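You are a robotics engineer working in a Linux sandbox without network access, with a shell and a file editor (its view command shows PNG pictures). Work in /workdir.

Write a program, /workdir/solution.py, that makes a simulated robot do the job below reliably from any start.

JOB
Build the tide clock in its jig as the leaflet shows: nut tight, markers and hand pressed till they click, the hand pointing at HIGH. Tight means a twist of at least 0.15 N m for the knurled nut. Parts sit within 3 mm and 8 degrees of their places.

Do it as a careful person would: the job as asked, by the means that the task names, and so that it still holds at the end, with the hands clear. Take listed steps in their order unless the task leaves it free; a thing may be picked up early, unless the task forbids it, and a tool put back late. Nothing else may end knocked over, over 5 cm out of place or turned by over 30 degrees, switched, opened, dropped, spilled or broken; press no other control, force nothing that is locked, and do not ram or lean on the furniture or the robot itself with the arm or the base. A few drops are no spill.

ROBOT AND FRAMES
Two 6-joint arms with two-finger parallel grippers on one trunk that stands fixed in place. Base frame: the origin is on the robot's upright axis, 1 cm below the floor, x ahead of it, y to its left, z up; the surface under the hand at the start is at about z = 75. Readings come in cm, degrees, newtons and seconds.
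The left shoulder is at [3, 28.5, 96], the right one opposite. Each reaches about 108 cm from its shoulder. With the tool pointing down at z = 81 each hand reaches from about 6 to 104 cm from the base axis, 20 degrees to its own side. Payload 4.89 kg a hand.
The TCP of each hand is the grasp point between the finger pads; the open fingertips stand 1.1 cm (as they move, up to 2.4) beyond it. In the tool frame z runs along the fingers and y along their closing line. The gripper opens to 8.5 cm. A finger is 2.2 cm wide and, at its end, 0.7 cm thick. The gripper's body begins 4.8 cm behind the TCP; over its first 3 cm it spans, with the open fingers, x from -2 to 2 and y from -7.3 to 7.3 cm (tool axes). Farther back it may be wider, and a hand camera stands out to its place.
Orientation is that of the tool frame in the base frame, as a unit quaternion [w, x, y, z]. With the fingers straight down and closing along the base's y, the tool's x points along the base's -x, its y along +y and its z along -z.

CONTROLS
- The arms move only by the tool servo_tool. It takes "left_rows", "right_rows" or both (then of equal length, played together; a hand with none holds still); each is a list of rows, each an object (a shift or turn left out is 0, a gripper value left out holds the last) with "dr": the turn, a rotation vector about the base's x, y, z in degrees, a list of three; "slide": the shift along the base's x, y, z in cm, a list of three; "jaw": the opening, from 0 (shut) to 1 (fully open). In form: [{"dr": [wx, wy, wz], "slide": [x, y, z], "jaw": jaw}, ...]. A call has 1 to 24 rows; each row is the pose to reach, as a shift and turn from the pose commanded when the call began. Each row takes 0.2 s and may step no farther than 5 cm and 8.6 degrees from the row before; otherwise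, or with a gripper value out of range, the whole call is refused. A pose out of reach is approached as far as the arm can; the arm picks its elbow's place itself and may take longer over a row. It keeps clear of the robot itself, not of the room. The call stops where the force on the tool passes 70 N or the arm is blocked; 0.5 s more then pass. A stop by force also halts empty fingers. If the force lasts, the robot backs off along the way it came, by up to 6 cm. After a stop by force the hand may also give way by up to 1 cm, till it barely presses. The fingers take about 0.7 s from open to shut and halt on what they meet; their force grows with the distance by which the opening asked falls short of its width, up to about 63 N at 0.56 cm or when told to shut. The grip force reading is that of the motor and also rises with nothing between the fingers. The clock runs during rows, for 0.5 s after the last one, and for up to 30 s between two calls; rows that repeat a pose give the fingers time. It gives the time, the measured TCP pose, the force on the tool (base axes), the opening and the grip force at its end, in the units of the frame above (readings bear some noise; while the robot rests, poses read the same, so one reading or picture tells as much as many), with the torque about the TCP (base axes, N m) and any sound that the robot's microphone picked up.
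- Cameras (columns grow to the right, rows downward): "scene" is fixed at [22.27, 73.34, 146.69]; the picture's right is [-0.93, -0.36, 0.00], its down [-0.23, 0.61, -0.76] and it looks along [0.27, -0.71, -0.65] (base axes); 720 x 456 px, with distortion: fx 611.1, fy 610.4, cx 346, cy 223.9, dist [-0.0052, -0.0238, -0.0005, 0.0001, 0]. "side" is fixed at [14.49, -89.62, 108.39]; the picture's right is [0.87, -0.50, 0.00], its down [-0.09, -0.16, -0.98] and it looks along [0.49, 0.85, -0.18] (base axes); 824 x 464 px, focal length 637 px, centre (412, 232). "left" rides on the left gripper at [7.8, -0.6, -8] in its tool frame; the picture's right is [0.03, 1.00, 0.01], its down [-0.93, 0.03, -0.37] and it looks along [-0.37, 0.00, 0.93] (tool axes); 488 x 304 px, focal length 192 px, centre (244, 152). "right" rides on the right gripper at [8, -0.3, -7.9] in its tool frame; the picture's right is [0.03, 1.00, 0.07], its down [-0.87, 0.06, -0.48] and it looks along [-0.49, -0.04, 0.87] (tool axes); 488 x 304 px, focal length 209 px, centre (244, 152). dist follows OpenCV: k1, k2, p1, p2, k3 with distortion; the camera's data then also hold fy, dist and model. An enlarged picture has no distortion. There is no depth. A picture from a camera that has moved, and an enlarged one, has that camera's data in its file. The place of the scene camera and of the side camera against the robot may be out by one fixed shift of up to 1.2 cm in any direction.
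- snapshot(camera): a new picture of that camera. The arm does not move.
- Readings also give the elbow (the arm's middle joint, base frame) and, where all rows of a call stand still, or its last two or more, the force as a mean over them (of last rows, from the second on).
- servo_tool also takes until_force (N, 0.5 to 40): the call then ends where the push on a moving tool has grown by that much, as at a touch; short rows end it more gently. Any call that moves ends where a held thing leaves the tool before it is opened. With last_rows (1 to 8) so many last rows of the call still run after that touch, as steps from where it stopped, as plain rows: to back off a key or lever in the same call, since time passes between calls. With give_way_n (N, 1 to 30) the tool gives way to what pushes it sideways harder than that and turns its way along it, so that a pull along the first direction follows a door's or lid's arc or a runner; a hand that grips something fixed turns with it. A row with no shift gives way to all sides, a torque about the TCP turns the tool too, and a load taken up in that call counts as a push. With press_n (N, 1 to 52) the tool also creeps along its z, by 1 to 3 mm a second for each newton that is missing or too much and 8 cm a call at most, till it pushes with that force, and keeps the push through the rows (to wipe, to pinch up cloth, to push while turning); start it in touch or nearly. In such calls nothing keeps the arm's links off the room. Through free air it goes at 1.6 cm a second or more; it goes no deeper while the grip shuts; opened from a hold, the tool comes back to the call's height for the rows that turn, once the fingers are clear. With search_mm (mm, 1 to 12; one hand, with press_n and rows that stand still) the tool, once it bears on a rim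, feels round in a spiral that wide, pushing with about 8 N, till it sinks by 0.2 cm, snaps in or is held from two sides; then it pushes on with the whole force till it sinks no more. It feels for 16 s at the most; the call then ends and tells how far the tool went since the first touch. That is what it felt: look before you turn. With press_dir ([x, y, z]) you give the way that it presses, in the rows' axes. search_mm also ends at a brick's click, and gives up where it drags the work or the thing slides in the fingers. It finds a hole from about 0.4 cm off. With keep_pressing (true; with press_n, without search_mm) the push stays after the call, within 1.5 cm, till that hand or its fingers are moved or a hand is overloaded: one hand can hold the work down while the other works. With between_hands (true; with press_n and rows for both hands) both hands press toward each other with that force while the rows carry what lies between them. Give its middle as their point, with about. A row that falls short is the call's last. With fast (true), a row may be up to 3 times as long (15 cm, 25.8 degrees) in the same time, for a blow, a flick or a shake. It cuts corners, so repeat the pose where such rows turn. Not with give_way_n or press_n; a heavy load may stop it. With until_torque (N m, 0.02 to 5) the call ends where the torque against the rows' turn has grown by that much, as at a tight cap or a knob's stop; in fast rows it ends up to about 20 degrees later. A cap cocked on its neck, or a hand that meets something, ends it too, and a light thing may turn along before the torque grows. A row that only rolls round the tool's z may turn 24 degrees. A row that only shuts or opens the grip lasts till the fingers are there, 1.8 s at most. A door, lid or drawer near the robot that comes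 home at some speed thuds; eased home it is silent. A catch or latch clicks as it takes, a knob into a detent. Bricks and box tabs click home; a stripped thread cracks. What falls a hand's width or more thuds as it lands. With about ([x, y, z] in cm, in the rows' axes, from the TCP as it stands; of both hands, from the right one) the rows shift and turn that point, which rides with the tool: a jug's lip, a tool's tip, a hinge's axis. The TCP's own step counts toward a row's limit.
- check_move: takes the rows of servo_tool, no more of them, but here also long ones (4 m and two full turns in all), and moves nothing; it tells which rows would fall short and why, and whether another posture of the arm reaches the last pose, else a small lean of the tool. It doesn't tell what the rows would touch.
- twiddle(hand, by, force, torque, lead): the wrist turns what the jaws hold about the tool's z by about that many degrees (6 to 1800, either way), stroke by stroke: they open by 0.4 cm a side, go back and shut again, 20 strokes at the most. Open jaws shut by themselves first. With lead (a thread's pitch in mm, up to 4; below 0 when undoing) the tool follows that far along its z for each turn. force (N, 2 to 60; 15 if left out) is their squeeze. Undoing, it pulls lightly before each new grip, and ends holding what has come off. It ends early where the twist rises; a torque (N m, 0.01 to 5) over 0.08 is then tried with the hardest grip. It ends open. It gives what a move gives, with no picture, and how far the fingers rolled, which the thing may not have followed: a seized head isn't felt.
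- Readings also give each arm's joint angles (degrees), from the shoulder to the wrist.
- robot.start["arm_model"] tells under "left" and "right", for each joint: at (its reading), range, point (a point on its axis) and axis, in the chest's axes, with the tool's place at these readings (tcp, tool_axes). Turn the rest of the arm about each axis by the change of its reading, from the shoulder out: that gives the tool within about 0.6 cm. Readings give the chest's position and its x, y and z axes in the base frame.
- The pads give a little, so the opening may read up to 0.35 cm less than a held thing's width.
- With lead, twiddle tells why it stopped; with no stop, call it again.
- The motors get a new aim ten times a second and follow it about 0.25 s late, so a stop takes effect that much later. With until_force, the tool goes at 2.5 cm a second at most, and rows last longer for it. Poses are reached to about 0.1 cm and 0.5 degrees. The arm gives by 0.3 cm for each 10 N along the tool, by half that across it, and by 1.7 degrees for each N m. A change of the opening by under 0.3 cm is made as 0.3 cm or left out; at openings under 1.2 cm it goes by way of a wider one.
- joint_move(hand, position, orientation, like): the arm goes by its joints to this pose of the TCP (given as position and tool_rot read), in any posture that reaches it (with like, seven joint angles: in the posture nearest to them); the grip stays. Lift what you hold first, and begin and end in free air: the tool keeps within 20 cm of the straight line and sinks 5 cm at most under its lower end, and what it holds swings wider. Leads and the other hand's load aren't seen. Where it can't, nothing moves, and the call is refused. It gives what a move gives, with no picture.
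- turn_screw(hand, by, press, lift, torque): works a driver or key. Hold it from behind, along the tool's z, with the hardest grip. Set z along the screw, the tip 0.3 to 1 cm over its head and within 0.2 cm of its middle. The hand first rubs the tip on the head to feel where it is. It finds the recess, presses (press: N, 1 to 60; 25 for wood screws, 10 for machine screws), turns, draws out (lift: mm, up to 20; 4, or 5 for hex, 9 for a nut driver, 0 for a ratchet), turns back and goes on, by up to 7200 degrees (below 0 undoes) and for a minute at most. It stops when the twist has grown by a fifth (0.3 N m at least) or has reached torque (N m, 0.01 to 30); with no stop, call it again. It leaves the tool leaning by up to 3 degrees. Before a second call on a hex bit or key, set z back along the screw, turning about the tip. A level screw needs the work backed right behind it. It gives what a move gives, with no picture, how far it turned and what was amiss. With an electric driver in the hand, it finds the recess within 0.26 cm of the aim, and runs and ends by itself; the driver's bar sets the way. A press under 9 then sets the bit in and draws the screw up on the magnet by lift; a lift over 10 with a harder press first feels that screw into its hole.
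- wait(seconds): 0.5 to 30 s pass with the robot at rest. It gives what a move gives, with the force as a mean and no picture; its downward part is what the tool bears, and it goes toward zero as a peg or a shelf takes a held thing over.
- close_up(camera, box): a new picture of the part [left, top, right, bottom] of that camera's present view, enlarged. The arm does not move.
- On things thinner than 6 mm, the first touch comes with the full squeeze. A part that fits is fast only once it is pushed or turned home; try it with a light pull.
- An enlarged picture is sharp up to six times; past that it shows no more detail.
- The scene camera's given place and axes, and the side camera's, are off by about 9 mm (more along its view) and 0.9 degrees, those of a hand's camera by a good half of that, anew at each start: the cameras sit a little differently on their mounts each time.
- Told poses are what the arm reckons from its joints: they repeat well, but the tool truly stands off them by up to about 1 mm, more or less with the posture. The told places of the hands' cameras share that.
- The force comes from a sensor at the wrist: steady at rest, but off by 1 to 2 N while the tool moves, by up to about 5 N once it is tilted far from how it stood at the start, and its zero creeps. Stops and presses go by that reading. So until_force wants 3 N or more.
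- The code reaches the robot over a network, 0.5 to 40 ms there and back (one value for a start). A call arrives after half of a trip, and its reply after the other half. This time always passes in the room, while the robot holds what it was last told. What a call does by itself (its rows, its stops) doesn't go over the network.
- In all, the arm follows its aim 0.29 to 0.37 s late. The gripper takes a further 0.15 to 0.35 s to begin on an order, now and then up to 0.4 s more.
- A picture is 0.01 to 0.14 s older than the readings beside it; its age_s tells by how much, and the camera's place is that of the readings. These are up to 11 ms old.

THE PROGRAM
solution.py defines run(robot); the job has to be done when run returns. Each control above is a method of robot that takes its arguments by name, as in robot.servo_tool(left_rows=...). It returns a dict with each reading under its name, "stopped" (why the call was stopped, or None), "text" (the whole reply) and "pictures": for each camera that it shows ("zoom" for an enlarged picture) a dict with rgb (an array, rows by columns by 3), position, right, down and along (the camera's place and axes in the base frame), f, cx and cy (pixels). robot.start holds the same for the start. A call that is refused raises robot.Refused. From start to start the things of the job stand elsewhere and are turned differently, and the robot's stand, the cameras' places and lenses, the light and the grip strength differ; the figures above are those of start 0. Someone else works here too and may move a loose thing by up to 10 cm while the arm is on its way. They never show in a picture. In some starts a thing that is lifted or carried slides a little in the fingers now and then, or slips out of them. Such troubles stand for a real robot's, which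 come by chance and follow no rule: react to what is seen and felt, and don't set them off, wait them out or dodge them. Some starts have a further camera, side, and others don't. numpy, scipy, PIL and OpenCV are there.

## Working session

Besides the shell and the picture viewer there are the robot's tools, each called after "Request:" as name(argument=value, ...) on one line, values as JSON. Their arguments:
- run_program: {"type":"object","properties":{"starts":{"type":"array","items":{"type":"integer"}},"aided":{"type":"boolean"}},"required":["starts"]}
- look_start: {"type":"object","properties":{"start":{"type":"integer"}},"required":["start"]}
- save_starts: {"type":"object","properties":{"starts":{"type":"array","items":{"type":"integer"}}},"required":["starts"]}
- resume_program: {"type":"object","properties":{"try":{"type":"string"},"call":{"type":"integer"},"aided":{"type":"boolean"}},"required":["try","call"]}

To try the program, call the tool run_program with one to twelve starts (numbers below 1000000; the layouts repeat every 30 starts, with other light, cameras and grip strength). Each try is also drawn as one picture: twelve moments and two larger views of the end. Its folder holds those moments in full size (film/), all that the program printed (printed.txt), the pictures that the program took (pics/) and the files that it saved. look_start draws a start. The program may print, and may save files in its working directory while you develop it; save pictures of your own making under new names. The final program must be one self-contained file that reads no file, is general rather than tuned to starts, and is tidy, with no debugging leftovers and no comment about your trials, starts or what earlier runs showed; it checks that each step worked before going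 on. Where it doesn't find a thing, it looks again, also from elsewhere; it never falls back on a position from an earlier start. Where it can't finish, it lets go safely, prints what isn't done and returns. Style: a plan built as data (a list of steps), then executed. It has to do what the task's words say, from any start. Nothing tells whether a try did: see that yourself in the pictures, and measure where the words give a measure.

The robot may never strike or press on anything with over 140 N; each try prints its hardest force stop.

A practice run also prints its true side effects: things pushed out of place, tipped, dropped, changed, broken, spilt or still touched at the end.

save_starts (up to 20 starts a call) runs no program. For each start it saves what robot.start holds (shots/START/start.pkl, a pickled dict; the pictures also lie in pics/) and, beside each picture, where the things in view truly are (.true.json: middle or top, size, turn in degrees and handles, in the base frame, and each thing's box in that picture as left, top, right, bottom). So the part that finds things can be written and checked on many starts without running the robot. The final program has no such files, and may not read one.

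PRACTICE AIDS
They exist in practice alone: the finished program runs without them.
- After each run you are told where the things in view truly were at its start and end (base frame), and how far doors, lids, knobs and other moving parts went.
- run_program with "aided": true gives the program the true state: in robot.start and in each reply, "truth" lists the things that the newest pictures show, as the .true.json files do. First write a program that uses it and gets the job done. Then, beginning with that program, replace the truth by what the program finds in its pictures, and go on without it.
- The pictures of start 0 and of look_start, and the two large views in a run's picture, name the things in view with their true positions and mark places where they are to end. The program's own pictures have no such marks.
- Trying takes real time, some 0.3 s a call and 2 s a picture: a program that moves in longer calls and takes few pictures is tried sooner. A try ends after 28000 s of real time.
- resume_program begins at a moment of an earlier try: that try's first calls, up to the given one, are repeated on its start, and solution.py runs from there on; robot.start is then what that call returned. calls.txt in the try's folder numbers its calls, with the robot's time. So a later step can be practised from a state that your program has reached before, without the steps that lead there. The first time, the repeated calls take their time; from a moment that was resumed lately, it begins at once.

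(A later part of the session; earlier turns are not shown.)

```bash
cd /workdir && wc -l src/*.py dev/*.py && cat src/00_head.py src/10_geom.py src/15_shapes.py
```

```text
    21 src/00_head.py
   109 src/10_geom.py
    71 src/15_shapes.py
   245 src/20_view.py
   175 src/30_find.py
   150 src/35_parts.py
   216 src/40_arm.py
   144 src/45_bench.py
   272 src/50_survey.py
    69 dev/base0.py
    19 dev/core.py
    30 dev/e1.py
     7 dev/e2.py
    41 dev/e3.py
    16 dev/e4.py
    19 dev/e5.py
    47 dev/e6.py
    24 dev/e7.py
    45 dev/e8.py
    15 dev/e9.py
    44 dev/g1.py
    28 dev/g10.py
    23 dev/g11.py
    26 dev/g2.py
    28 dev/g3.py
    31 dev/g4.py
    15 dev/g5.py
    24 dev/g6.py
    23 dev/g7.py
    16 dev/g8.py
    32 dev/g9.py
    14 dev/m.py
    24 dev/mont.py
    13 dev/t1.py
    20 dev/trace.py
    16 dev/truths.py
    37 dev/util.py
  2149 total
"""Builds the tide clock in its jig, as the leaflet on the bench shows."""

import functools
import itertools

import cv2
import numpy as np
from numpy.linalg import norm
from scipy import ndimage
from scipy.optimize import least_squares
from scipy.spatial.transform import Rotation


class Setback(Exception):
    """A step did not work out; it may be tried again."""


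class NoWay(Setback):
    """An arm cannot get where it is wanted; it has not moved."""


# ---------------------------------------------------------------- geometry

X, Y, Z = np.eye(3)
DOWN = np.diag([-1.0, 1.0, -1.0])


def unit(v):
    v = np.asarray(v, float)
    return v / np.maximum(np.linalg.norm(v, axis=-1, keepdims=True), 1e-12)


def turn(vector):
    """The rotation matrix of a rotation vector in degrees."""
    return cv2.Rodrigues(np.radians(np.asarray(vector, float)))[0]


def turn_between(a, b):
    """The rotation vector, in degrees, that takes orientation a to b."""
    return Rotation.from_matrix(b @ a.T).as_rotvec(degrees=True)


def swing(a, b):
    """The least rotation that takes direction a to direction b."""
    axis = np.cross(a, b)
    if norm(axis) < 1e-9:
        axis = np.cross(a, [0.6, 0.8, 0.01])
    return turn(unit(axis) * angle_between(a, b))


def angle_between(a, b):
    return np.degrees(np.arctan2(norm(np.cross(a, b)), np.dot(a, b)))


def heading(v):
    return np.degrees(np.arctan2(v[1], v[0]))


def wrap(angle):
    return (angle + 180.0) % 360.0 - 180.0


def tool(yaw=0.0, pitch=0.0):
    """Fingers down; a positive pitch raises the camera's side of the hand."""
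    return turn(Z * yaw) @ turn(Y * pitch) @ DOWN


def ring(radius, z=0.0, n=36, centre=(0.0, 0.0)):
    a = np.arange(n) * 2 * np.pi / n
    return np.c_[centre[0] + radius * np.cos(a), centre[1] + radius * np.sin(a), np.full(n, z)]


def lathe(*profile):
    return np.vstack([ring(r, z, 48) for r, z in profile])


def box(xs, ys, zs):
    return np.array(list(itertools.product(xs, ys, zs)), float)


class Pose:
    """Place, orientation and size factor of a thing."""

    def __init__(self, p, R=None, s=1.0):
        self.p = np.array(p, float)
        self.R = np.eye(3) if R is None else np.array(R, float)
        self.s = float(s)

    def world(self, local):
        return self.p + self.s * np.asarray(local, float) @ self.R.T

    def local(self, world):
        return (np.asarray(world, float) - self.p) @ self.R / self.s

    def nudged(self, d):
        """Shifted by d[:3], turned by d[3:6] and grown by the share d[6]."""
        return Pose(self.p + d[:3], turn(d[3:6]) @ self.R, self.s * (1 + d[6]))

    def shifted(self, d):
        return Pose(self.p + d, self.R, self.s)

    def towards(self, other, share):
        return Pose(self.p + share * (other.p - self.p), turn(share * turn_between(self.R, other.R)) @ self.R, self.s)

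    def carrying(self, held):
        """The pose of a thing that has the pose `held` in this frame."""
        return Pose(self.p + self.R @ held.p, self.R @ held.R, held.s)

    def holding(self, thing):
        """The pose of a thing in this frame."""
        return Pose(self.R.T @ (thing.p - self.p), self.R.T @ thing.R, thing.s)

    def holder(self, held):
        """The frame in which this pose reads as `held`."""
        R = self.R @ held.R.T
        return Pose(self.p - R @ held.p, R)

    @property
    def axis(self):
        return self.R[:, 2]

    @property
    def yaw(self):
        return heading(self.R[:, 0])

    @property
    def tilt(self):
        return angle_between(self.axis, Z)


# ---------------------------------------------------------------- the kit's shapes
# In cm at size factor 1. The x axis points to HIGH, the z axis up.

DIAL_HALF, DIAL_THICK, DIAL_RING, HOLE = 9.0, 1.2, 6.9, 0.445      # from the middle of its face
HOURS = ring(DIAL_RING, 0.0, 12) * [1, -1, 1]                       # clockwise from HIGH
DIAL_HOLES = np.vstack([HOURS, np.zeros(3)])
DIAL_BODY = box((-DIAL_HALF, DIAL_HALF), (-DIAL_HALF, DIAL_HALF), (-DIAL_THICK, 0))
PEDESTAL = lathe((7.5, -6), (7.5, -DIAL_THICK))

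JIG_HALF, JIG_THICK = 10.84, 1.15                                   # from the middle of its board's top
POCKET_INNER, POCKET_OUTER, POCKET_HEIGHT, POCKET_GAP = 2.9, 3.79, 0.57, 1.1
JIG_BOARD = box((-JIG_HALF, JIG_HALF), (-JIG_HALF, JIG_HALF), (-JIG_THICK, 0))
JIG_SCREWS = box((-9.81, 9.81), (-9.81, 9.81), (0,))
JIG_POSTS = box((-7.2, 7.2), (-7.2, 7.2), (0,))
JIG_PINS = np.vstack([box((-9.5, 9.5), (-6.83, 6.83), (0,)), box((-6.83, 6.83), (-9.5, 9.5), (0,))])
JIG_FITTINGS = ([box((-POCKET_OUTER, POCKET_OUTER), (-POCKET_OUTER, POCKET_OUTER), (0, POCKET_HEIGHT))]
                + [lathe((0.85, 0), (0.85, 1.6)) + post for post in JIG_POSTS]
                + [lathe((0.42, 0), (0.42, 2.9)) + pin for pin in JIG_PINS])

RACK_DEEP, RACK_WIDE, RACK_THICK = 6.8, 8.8, 1.6                    # from the middle of its block's top
TRAY_END, TRAY_TOP = -12.5, -1.2
RACK_HOLES = box((-4.6, 0, 4.6), (-6.6, -2.2, 2.2, 6.6), (0,))
WASHER_POST = np.array([-10.0, 6.2, -0.2])
RACK_BLOCK = box((-RACK_DEEP, RACK_DEEP), (-RACK_WIDE, RACK_WIDE), (-RACK_THICK, 0))
TRAY = box((TRAY_END, 0), (-RACK_WIDE, RACK_WIDE), (-RACK_THICK, TRAY_TOP))
PEG = [lathe((0.6, -1), (0.6, 0)) + WASHER_POST, lathe((0.3, 0), (0.3, 0.5)) + WASHER_POST]

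CASE_HALF, CASE_HEIGHT, THREAD_TOP, SPINDLE_TOP = 2.8, 1.6, 3.9, 4.87  # from the middle of its foot
CASE = box((-CASE_HALF, CASE_HALF), (-CASE_HALF, CASE_HALF), (0, CASE_HEIGHT))
HANGER = box((CASE_HALF, 5.2), (-0.9, 0.9), (0.2, 0.35))
THREAD = lathe((0.4, CASE_HEIGHT), (0.4, THREAD_TOP - 0.17), (0.28, THREAD_TOP))
SPINDLE = lathe((0.2, THREAD_TOP), (0.2, SPINDLE_TOP - 0.06), (0.14, SPINDLE_TOP))

WASHER_RADIUS, WASHER_THICK = 1.01, 0.18
WASHER = lathe((WASHER_RADIUS, 0), (WASHER_RADIUS, WASHER_THICK))
NUT_RADIUS, NUT_THICK = 1.07, 0.88
NUT = lathe((NUT_RADIUS - 0.05, 0), (NUT_RADIUS, 0.07), (NUT_RADIUS, NUT_THICK - 0.07), (NUT_RADIUS - 0.05, NUT_THICK))

HEAD_RADIUS, HEAD_HEIGHT, STEM_RADIUS, STEM_LENGTH = 0.85, 1.4, 0.4, 0.95  # from under its head
HEAD = lathe((HEAD_RADIUS, 0), (HEAD_RADIUS, 0.87), (0.7, 1.24), (0.31, HEAD_HEIGHT))
STEM = lathe((STEM_RADIUS, 0), (STEM_RADIUS, 0.09 - STEM_LENGTH), (0.31, -STEM_LENGTH))

HUB_RADIUS, HUB_HEIGHT = 0.7, 1.37                                  # from the middle of its hub's foot
HUB = lathe((HUB_RADIUS, 0), (HUB_RADIUS, 1.12), (0.41, 1.3), (0.05, HUB_HEIGHT))
POINTER = np.vstack([box((0.5,), (-0.38, 0.38), (0, 0.2)), box((5.3,), (-0.12, 0.12), (0, 0.2))])
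TAIL = np.vstack([box((-0.5,), (-0.34, 0.34), (0, 0.2)), box((-1.8,), (-0.48, 0.48), (0, 0.2))])

BODIES = {"movement": [CASE, HANGER, THREAD, SPINDLE], "dial": [DIAL_BODY], "washer": [WASHER],
          "nut": [NUT], "marker": [HEAD, STEM], "hand": [HUB, POINTER, TAIL]}
MIDDLES = {"movement": Z * 0.8, "washer": Z * 0.1, "nut": Z * 0.45, "marker": Z * 0.6, "hand": Z * 0.6}
LUMP = lathe((1.1, -1), (1.1, 1))                                   # a loose thing not yet made out

TOLD_TABLE = 75.0
TOP = box((20, 200), (-200, 200), (-50, 0))
TRUNK = box((-20, 15), (-56, 56), (80, 96))
KEEP_OUT = [box((36, 90), (-150, 150), (-5, 120)),                  # from the jig: the wall,
            box((-40, 40), (-150, -44), (-5, 2)),                   # the scrap tray
            box((-40, 40), (-150, -56), (-5, 18)),                  # and the neighbour's work
            box((9, 40), (-150, -46), (-5, 26))]

LEAFLET_LEAN = 60.0                                                 # from the middle of its foot, x up the sheet
EASEL = box((0, 31), (-21.2, 21.2), (-12, 0))
SHEET = np.array([[0.8, -21, 0], [30.8, -21, 0], [30.8, 21, 0], [0.8, 21, 0]])
PLAN_MIDDLE, PLAN_HALF, PLAN_RING = np.array([5.3, -12.6, 0]), 3.43, 2.2   # its view from above
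ICONS = [box((18.15,), right + np.array([0, 2.75, 5.5]), (0,)) for right in (1.0, -9.1, -19.1)]  # of the marker steps

TINTS = {"blue marker": (-0.45, 0.68), "aqua marker": (-0.58, 0.02), "green marker": (-0.78, -0.58),
         "white marker": (0.0, 0.0), "brown marker": (0.6, -0.65), "washer": (0.0, 0.05), "nut": (0.3, -1.0),
         "hand": (1.3, -0.15)}
```

```bash
cd /workdir && cat src/20_view.py src/30_find.py
```

```text
# ---------------------------------------------------------------- pictures


class View:
    """A picture with its camera; `mount` corrects its told place and axes, `white` is its tint of grey."""

    def __init__(self, picture, mount=None, white=0.0):
        self.rgb = np.asarray(picture["rgb"], np.float32)
        self.told = Pose(picture["position"], Rotation.from_matrix(
            np.array([picture["right"], picture["down"], picture["along"]]).T).as_matrix())
        self.f = float(picture["f"])
        self.centre = np.array([picture["cx"], picture["cy"]], float) - 0.5
        self.size = np.array(self.rgb.shape[1::-1])
        self.mount, self.white = np.zeros(6) if mount is None else mount, white
        self.hidden = np.zeros(self.rgb.shape[:2], np.uint8)
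        self.smooth = cv2.GaussianBlur(self.rgb, (0, 0), 0.8)

    @property
    def camera(self):
        return self.told.carrying(Pose(self.mount[:3], turn(self.mount[3:])))

    def hues(self):
        """The picture with its colours stressed over its shading."""
        logs = np.log(self.smooth + 10.0)
        return 80.0 * (logs - 0.5 * logs.mean(-1, keepdims=True))

    def darkness(self):
        return -self.smooth.mean(-1)

    def reduced(self, factor):
        """The same view with fewer pixels."""
        size = self.size // factor
        rgb, hidden = (cv2.resize(image[:size[1] * factor, :size[0] * factor], size, interpolation=cv2.INTER_AREA)
                       for image in (self.rgb, self.hidden))
        cx, cy = (self.centre + 0.5) / factor
        view = View(dict(zip(("right", "down", "along"), self.told.R.T), position=self.told.p,
                         rgb=rgb, f=self.f / factor, cx=cx, cy=cy), self.mount, self.white)
        view.hidden = hidden
        return view

    def project(self, points):
        c = self.camera.local(points)
        return self.centre + self.f * c[..., :2] / np.maximum(c[..., 2:], 0.5)

    def rays(self, uv):
        d = (np.asarray(uv, float) - self.centre) / self.f
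        return unit(np.concatenate([d, np.ones_like(d[..., :1])], -1) @ self.camera.R.T)

    def on_plane(self, uv, point, normal=Z):
        eye, rays = self.camera.p, self.rays(uv)
        return eye + rays * (np.dot(point - eye, normal) / (rays @ normal))[..., None]

    def pixels_per_cm(self, point):
        return self.f / max(self.camera.local(point)[2], 1.0)

    def hide(self, points, margin=2):
        """Marks what the convex body with these corners covers."""
        hull = cv2.convexHull(np.clip(self.project(points), -2e4, 2e4).round().astype(np.int32))
        cv2.fillConvexPoly(self.hidden, hull, 1)
        cv2.polylines(self.hidden, [hull], True, 1, 2 * margin + 1)

    def shows(self, uv):
        inside = ((uv > 1) & (uv < self.size - 2)).all(-1)
        ij = np.clip(np.nan_to_num(uv), 0, self.size - 1).round().astype(int)
        return inside & (self.hidden[ij[..., 1], ij[..., 0]] == 0)

    def sample(self, uv, image=None):
        image = self.smooth if image is None else image
        grid = np.asarray(uv, np.float32).reshape(-1, uv.shape[-2], 2)
        out = cv2.remap(image, grid, None, cv2.INTER_LINEAR, borderMode=cv2.BORDER_REPLICATE)
        return out.reshape(uv.shape[:-1] + image.shape[2:])

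    def flat(self, frame, xs, ys):
        """The picture laid onto the x-y plane of a frame (rows along x), and where it is valid."""
        grid = np.stack(np.broadcast_arrays(xs[:, None], ys[None, :], 0.0), -1)
        uv = self.project(frame.world(grid))
        return self.sample(uv), self.shows(uv)

    def edges(self, uv, normals, reach, image=None):
        """The distance along each normal to the strongest colour edge, and its strength.

        With a one-channel image, only a fall of its value along the normal counts.
        """
        steps = np.arange(-reach - 2, reach + 2.1, 0.5)
        line = uv[:, None] + steps[None, :, None] * normals[:, None]
        along = (normals[:, ::-1] * [1, -1])[:, None]
        values = sum(self.sample(line + k * along, image) for k in (-1.5, 0, 1.5)) / 3
        fall = contrast(values[:, :-4] - values[:, 4:])
        steps = steps[2:-2]
        best = (fall * np.exp(-0.4 * (steps / reach) ** 2))[:, 1:-1].argmax(1) + 1
        rows = np.arange(len(uv))
        before, peak, after = (fall[rows, best + k] for k in (-1, 0, 1))
        shift = np.clip(0.25 * (after - before) / np.maximum(2 * peak - before - after, 1e-6), -0.5, 0.5)
        offset = steps[best] + shift
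        found = self.shows(uv + offset[:, None] * normals) & (np.abs(offset) <= reach)
        return offset, np.maximum(peak, 0) * found


def path_edge(view, pose, corners, spacing=5.0, closed=True):
    """Points along a line of a thing, with the picture's normals.

    For a loop that runs anticlockwise as the camera sees it, they point outward.
    """
    a = np.asarray(corners, float)
    b = np.roll(a, -1, 0)
    if not closed:
        a, b = a[:-1], b[:-1]
    run = view.project(pose.world(b)) - view.project(pose.world(a))
    length = np.r_[0, np.cumsum(norm(run, axis=1))]
    count = int(np.clip(length[-1] / spacing, 12 if closed else 3, 240))
    at = (np.arange(count) + 0.5) * length[-1] / count
    k = np.clip(np.searchsorted(length, at) - 1, 0, len(a) - 1)
    share = ((at - length[k]) / np.maximum(length[k + 1] - length[k], 1e-9))[:, None]
    return a[k] + share * (b[k] - a[k]), unit(run[k][:, ::-1] * [-1, 1])


def hull_of(view, pose, body):
    """The corners of a convex body that make up its outline in the picture."""
    uv = view.project(pose.world(body)).astype(np.float32)
    return body[cv2.convexHull(uv, clockwise=True, returnPoints=False)[:, 0]]


def depth_in(view, pose, body, uv):
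    """How many pixels inside the outline of a convex body these pixels lie."""
    a = view.project(pose.world(hull_of(view, pose, body)))
    normals = unit((np.roll(a, -1, 0) - a)[:, ::-1] * [-1, 1])
    return ((a * normals).sum(1) - uv @ normals.T).min(-1)


def silhouette(view, pose, bodies, spacing=4.0):
    """The outer outline of several convex bodies, as a list of edges."""
    edges = []
    for body in bodies:
        local, normals = path_edge(view, pose, hull_of(view, pose, body), spacing)
        uv = view.project(pose.world(local))
        keep = np.ones(len(uv), bool)
        for other in bodies:
            if other is not body:
                keep &= depth_in(view, pose, other, uv) < -1.5
        edges.append((local[keep], normals[keep]))
    return edges


def settle(residual, spread, start=None, rounds=4):
    """Robust least squares; `spread` is each unknown's prior deviation (0: fixed)."""
    spread = np.asarray(spread, float)
    free = np.flatnonzero(spread)
    x = np.zeros(len(spread)) if start is None else start.copy()
    for _ in range(rounds):
        r = residual(x)
        J = np.stack([(residual(x + 1e-4 * np.eye(len(x))[i]) - r) * 1e4 for i in free], 1)
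        w = 1 / (1 + r ** 2) ** 1.5
        prior = 1 / spread[free] ** 2
        x[free] -= np.linalg.solve(J.T @ (J * w[:, None]) + np.diag(prior), J.T @ (w * r) + prior * x[free])
    return x


def fit(views, pose, outline, spread, reaches=(8, 4, 2, 2), layer="smooth", least=4.0):
    """Draws a thing's outline onto the edges in the pictures.

    `spread` bounds the seven changes of Pose.nudged. Returns the pose and the
    share of the visible outline that lies on an edge.
    """
    x, share = np.zeros(7), 0.0
    for reach in reaches:
        now, matches, total = pose.nudged(x), [], 0
        for view in views:
            local, normals = (np.vstack(part) for part in zip(*outline(view, now)))
            uv = view.project(now.world(local))
            seen = view.shows(uv)
            if not seen.any():
                continue
            local, normals, uv = local[seen], normals[seen], uv[seen]
            offset, strength = view.edges(uv, normals, reach, getattr(view, layer))
            ok = strength > least
            total += len(ok)
            matches.append((view, local[ok], normals[ok], (uv + offset[:, None] * normals)[ok]))
        if sum(len(m[1]) for m in matches) < 8:
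            return now, 0.0

        def misses(d, matches=matches):
            moved = pose.nudged(d)
            return np.concatenate([((v.project(moved.world(local)) - to) * n).sum(1) for v, local, n, to in matches])

        tolerance = max(1.0, reach / 2)
        x = settle(lambda d: misses(d) / tolerance, spread, x, 3)
        share = (np.abs(misses(x)) < 1.2).sum() / total
    return pose.nudged(x), share


def snap(view, pose, outline, reach, layer="smooth"):
    """Slides a thing level, by up to `reach` cm, to where its outline meets the most edges."""
    local, normals = (np.vstack(part) for part in zip(*outline(view, pose)))
    uv = view.project(pose.world(local))
    keep = np.flatnonzero(view.shows(uv))
    if len(keep) < 8:
        return pose, 0.0
    keep = keep[::1 + len(keep) // 160]
    best, pixels = np.zeros(2), reach * view.pixels_per_cm(pose.p)
    stride = max(1.0, pixels / 20)
    for span, step in ((pixels, stride), (stride, 0.75)):
        steps = np.arange(-(span // step), span // step + 1) * step
        shifts = best + box(steps, steps, (0,))[:, :2]
        score = edginess(view, uv[keep] + shifts[:, None], normals[keep] * max(1.0, 0.7 * step), layer)
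        best = shifts[score.argmax()]
    return Pose(view.on_plane(view.project(pose.p) + best, pose.p), pose.R, pose.s), score.max()


def edginess(view, uv, across, layer):
    """How strongly the colour changes across each row of outline pixels."""
    image = getattr(view, layer)
    return np.sqrt(np.clip(contrast(view.sample(uv - across, image) - view.sample(uv + across, image)), 0, 60)).mean(1)


def evidence(views, pose, outline, layer):
    """How well the whole outline is borne out by the pictures."""
    scores = []
    for view in views:
        local, normals = (np.vstack(part) for part in zip(*outline(view, pose)))
        uv = view.project(pose.world(local))
        seen = view.shows(uv)
        scores.append(edginess(view, uv[None, seen], 1.2 * normals[seen], layer)[0] if seen.any() else 0.0)
    return np.mean(scores)


def contrast(fall):
    """The strength of colour differences; one-channel differences keep their sign."""
    if fall.ndim < 3:
        return fall
    grey = fall.mean(-1, keepdims=True)
    return np.sqrt(grey[..., 0] ** 2 + 3 * ((fall - grey) ** 2).sum(-1))


def tint(rgb):
    """The logarithms of red and of blue over green."""
    logs = np.log(np.asarray(rgb, np.float32) + 4.0)
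    return logs[..., [0, 2]] - logs[..., [1]]


def square(half, z=0.0):
    return np.array([[-half, -half, z], [half, -half, z], [half, half, z], [-half, half, z]])


# ---------------------------------------------------------------- finding the large things

BENCH_X, BENCH_Y = (15.0, 108.0), (-66.0, 66.0)


def dial_outline(view, pose):
    return [path_edge(view, pose, ring(HOLE, -0.08, 24, hole), 3.0) for hole in DIAL_HOLES]


def face_outline(view, pose):
    return dial_outline(view, pose) + silhouette(view, pose, [DIAL_BODY], 4.0)


def jig_outline(view, pose):
    edges = silhouette(view, pose, [JIG_BOARD], 5.0)
    edges += [path_edge(view, pose, ring(0.385, 0.0, 24, screw), 3.0) for screw in JIG_SCREWS]
    for half in (POCKET_INNER, POCKET_OUTER):
        wall = np.vstack([[half, POCKET_GAP, POCKET_HEIGHT], np.roll(square(half, POCKET_HEIGHT), 2, 0),
                          [half, -POCKET_GAP, POCKET_HEIGHT]])
        edges.append(path_edge(view, pose, wall, 5.0, closed=False))
    return edges


def rack_outline(view, pose):
    block = square(1.0) * [RACK_DEEP, RACK_WIDE, 0]
    tray = [[x, y, TRAY_TOP] for x, y in ((-RACK_DEEP - 1, RACK_WIDE), (TRAY_END, RACK_WIDE),
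                                          (TRAY_END, -RACK_WIDE), (-RACK_DEEP - 1, -RACK_WIDE))]
    return [path_edge(view, pose, block), path_edge(view, pose, tray, closed=False)]


def plan_outline(view, pose):
    return [path_edge(view, pose, square(PLAN_HALF) + PLAN_MIDDLE, 2.0)]


def leaflet_outline(view, pose):
    return [path_edge(view, pose, SHEET[::-1], 6.0)] + plan_outline(view, pose)


def dark_spots(view, z):
    """The places of round dark spots of a hole's size on a level at this height."""
    xs, ys = np.arange(*BENCH_X, 0.12), np.arange(*BENCH_Y, 0.12)
    image, valid = view.flat(Pose(Z * z), xs, ys)
    grey = image.mean(-1)
    around = cv2.morphologyEx(grey, cv2.MORPH_CLOSE, cv2.getStructuringElement(cv2.MORPH_ELLIPSE, (15, 15)))
    _, _, stats, centres = cv2.connectedComponentsWithStats(((grey < 0.68 * around) & valid).astype(np.uint8))
    wide, high, area = stats[:, 2], stats[:, 3], stats[:, 4]
    ok = (area > 10) & (area < 100) & (area > 0.55 * wide * high) & (np.abs(np.log(wide / high)) < 0.6)
    return np.c_[xs[0] + 0.12 * centres[ok, 1], ys[0] + 0.12 * centres[ok, 0], np.full(ok.sum(), z)]


def spot_dial(views, z):
    """The dial's rough pose from its ring of holes, but for its turn by whole hours."""
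    spots = np.vstack([dark_spots(view, z) for view in views])
    flat = spots[:, 0] + 1j * spots[:, 1]
    hours = np.exp(1j * np.arange(12) * np.pi / 6)
    most, found = 6.5, None
    for centre in flat:
        near = flat[np.abs(np.abs(flat - centre) / DIAL_RING - 1) < 0.2] - centre
        for arm in near:
            score = np.exp(-(np.abs(arm * hours[:, None] - near).min(1) / 0.5) ** 2).sum()
            if score > most:
                most = score
                found = Pose([centre.real, centre.imag, z], turn(Z * np.angle(arm, True)), abs(arm) / DIAL_RING)
    return found


def seen_colours(views, points):
    """The colour of each point, relative to the points' median brightness in the same picture."""
    total, count = np.zeros((len(points), 3)), np.zeros(len(points))
    for view in views:
        uv = view.project(points)
        shown = view.shows(uv)
        if shown.sum() > 0.1 * len(points):
            colours = view.sample(uv)[shown]
            total[shown] += colours / np.median(colours)
            count[shown] += 1
    return np.where(count[:, None] > 0, total / np.maximum(count, 1)[:, None], np.nan)


def orient_dial(views, dial):
    """Turns the dial by whole hours till its corners and the bars printed beside HIGH agree."""
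    across = np.r_[np.linspace(5.9, 8.0, 8), -np.linspace(5.9, 8.0, 8)]
    bars, blank = box((7.2, 8.1), across, (0,)), box((6.3, -6.3, -7.2, -8.1), across, (0,))
    trials = [Pose(dial.p, dial.R @ turn(Z * 30 * k), dial.s) for k in range(12)]
    points = np.vstack([trial.world(np.vstack([bars, blank])) for trial in trials] + [dial.world(ring(2.5, 0, 1500))])
    red = seen_colours(views, points)[:-1500, 0].reshape(12, -1)
    dark = np.nan_to_num(np.clip(np.abs(np.log(red + 1e-3)) / 0.4, 0, 1), nan=0.5)
    scores = dark[:, :len(bars)].mean(1) - 2 * dark[:, len(bars):].mean(1)
    return trials[scores.argmax()], scores.max()


def best_rectangles(inside, outside, cell, halves, yaws, count=3):
    """The best (score, row, column, yaw) of rectangles that hold `inside` and are ringed by `outside`."""
    n = int((np.hypot(*halves) + 2.5) / cell)
    grid = np.stack(np.mgrid[-n:n + 1, -n:n + 1], -1) * cell
    scores = []
    for yaw in yaws:
        beyond = (np.abs(grid @ turn(Z * yaw)[:2, :2]) - halves).max(-1)
        core = (beyond < 0) * (1.0 + 3.0 * (beyond > -1.5))
        rim = 1.0 * ((beyond > 0) & (beyond < 1.5))
        scores.append(sum(cv2.filter2D(image.astype(np.float32), -1, kernel / kernel.sum(),
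                                       borderType=cv2.BORDER_CONSTANT)
                          for image, kernel in ((inside, core), (outside, rim))))
    top, which = np.max(scores, 0), np.argmax(scores, 0)
    found = []
    for _ in range(count):
        i, j = np.unravel_index(top.argmax(), top.shape)
        found.append((top[i, j], i, j, yaws[which[i, j]]))
        cv2.circle(top, (int(j), int(i)), int(min(halves) / cell), -9.0, -1)
    return found


def bench_tint(image, valid):
    """The tint of the green bench top: the commonest greenish one."""
    tints = tint(image[valid])
    counts, reds, blues = np.histogram2d(tints[:, 0], tints[:, 1], 40, [[-0.9, -0.08], [-0.7, 0.15]])
    i, j = np.unravel_index(ndimage.gaussian_filter(counts, 1.5, mode="constant").argmax(), counts.shape)
    return np.array([reds[i:i + 2].mean(), blues[j:j + 2].mean()])


def spot_slabs(view, z, halves, wooden):
    """Rough poses of wooden or else black rectangles of this size on the bench, the likeliest first."""
    cell = 0.3
    xs, ys = np.arange(*BENCH_X, cell), np.arange(*BENCH_Y, cell)
    image, valid = view.flat(Pose(Z * z), xs, ys)
    off, grey = tint(image) - bench_tint(image, valid), image.mean(-1)
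    green = ramp(norm(off, axis=-1), 0.24, 0.14) * valid
    if wooden:
        alike = ramp(off[..., 0] - off[..., 1], 0.3, 0.45) * (off[..., 0] < 1.0) * valid
    else:
        alike = (1 - green) * ramp(grey / np.average(grey, weights=green + 1e-9), 1.3, 0.9) * valid
        alike *= ramp(norm(tint(image) - view.white, axis=-1), 0.45, 0.3)
    yaws = np.arange(0, 90 if halves[0] == halves[1] else 180, 3)
    found = best_rectangles(alike - green, 0.5 * (green - alike), cell, np.array(halves), yaws)
    return [Pose([xs[i], ys[j], z], turn(Z * yaw)) for score, i, j, yaw in found if score > 0.6]


def ramp(value, zero, one):
    return np.clip((value - zero) / (one - zero), 0, 1)


def quarter_turns(pose):
    return [Pose(pose.p, pose.R @ turn(Z * angle), pose.s) for angle in (0, 90, 180, 270)]


def locate(views, guesses, outline, reach, layer="smooth"):
    """The best fit of an upright thing from several guesses, and the share of its outline that is seen."""
    fits = [fit(views, snap(views[0], guess, outline, reach, layer)[0], outline,
                (2, 2, 1, 0, 0, 8, 0.004), (12, 6, 3, 2, 2), layer) for guess in guesses]
    return max(fits, key=lambda found: evidence(views, found[0], outline, layer))


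def solve_mount(sightings, dial, felt=None):
    """Corrects a hand camera's mount, in place, from its views of the dial; returns the dial's pose.

    Each sighting is a view with the holes it shows and their pixels. Every view may
    be off by a small shift of its own, as the arm's reckoning is. `felt` is a point of
    the dial's face that the fingers have touched.
    """
    mount = sightings[0][0].mount

    def misses(x):
        mount[:] = x[:6]
        pose = dial.nudged(x[6:13])
        seen = [(view.project(pose.world(holes) + shift) - uv).ravel()
                for (view, holes, uv), shift in zip(sightings, x[13:].reshape(-1, 3))]
        return np.concatenate(seen + [[0.0 if felt is None else 30 * pose.local(felt)[2]]])

    spread = np.r_[0.5, 0.5, 1.2, 0.5, 0.5, 0.5, 3, 3, 3, 0.1, 0.1, 5, 0.1, np.full(3 * len(sightings), 0.04)]
    start = np.r_[mount, np.zeros(len(spread) - 6)]
    x = least_squares(lambda x: np.r_[misses(x) / 0.4, x / spread], start, x_scale=spread).x
    misses(x)
    return dial.nudged(x[6:13]), np.abs(x[13:]).max()
```

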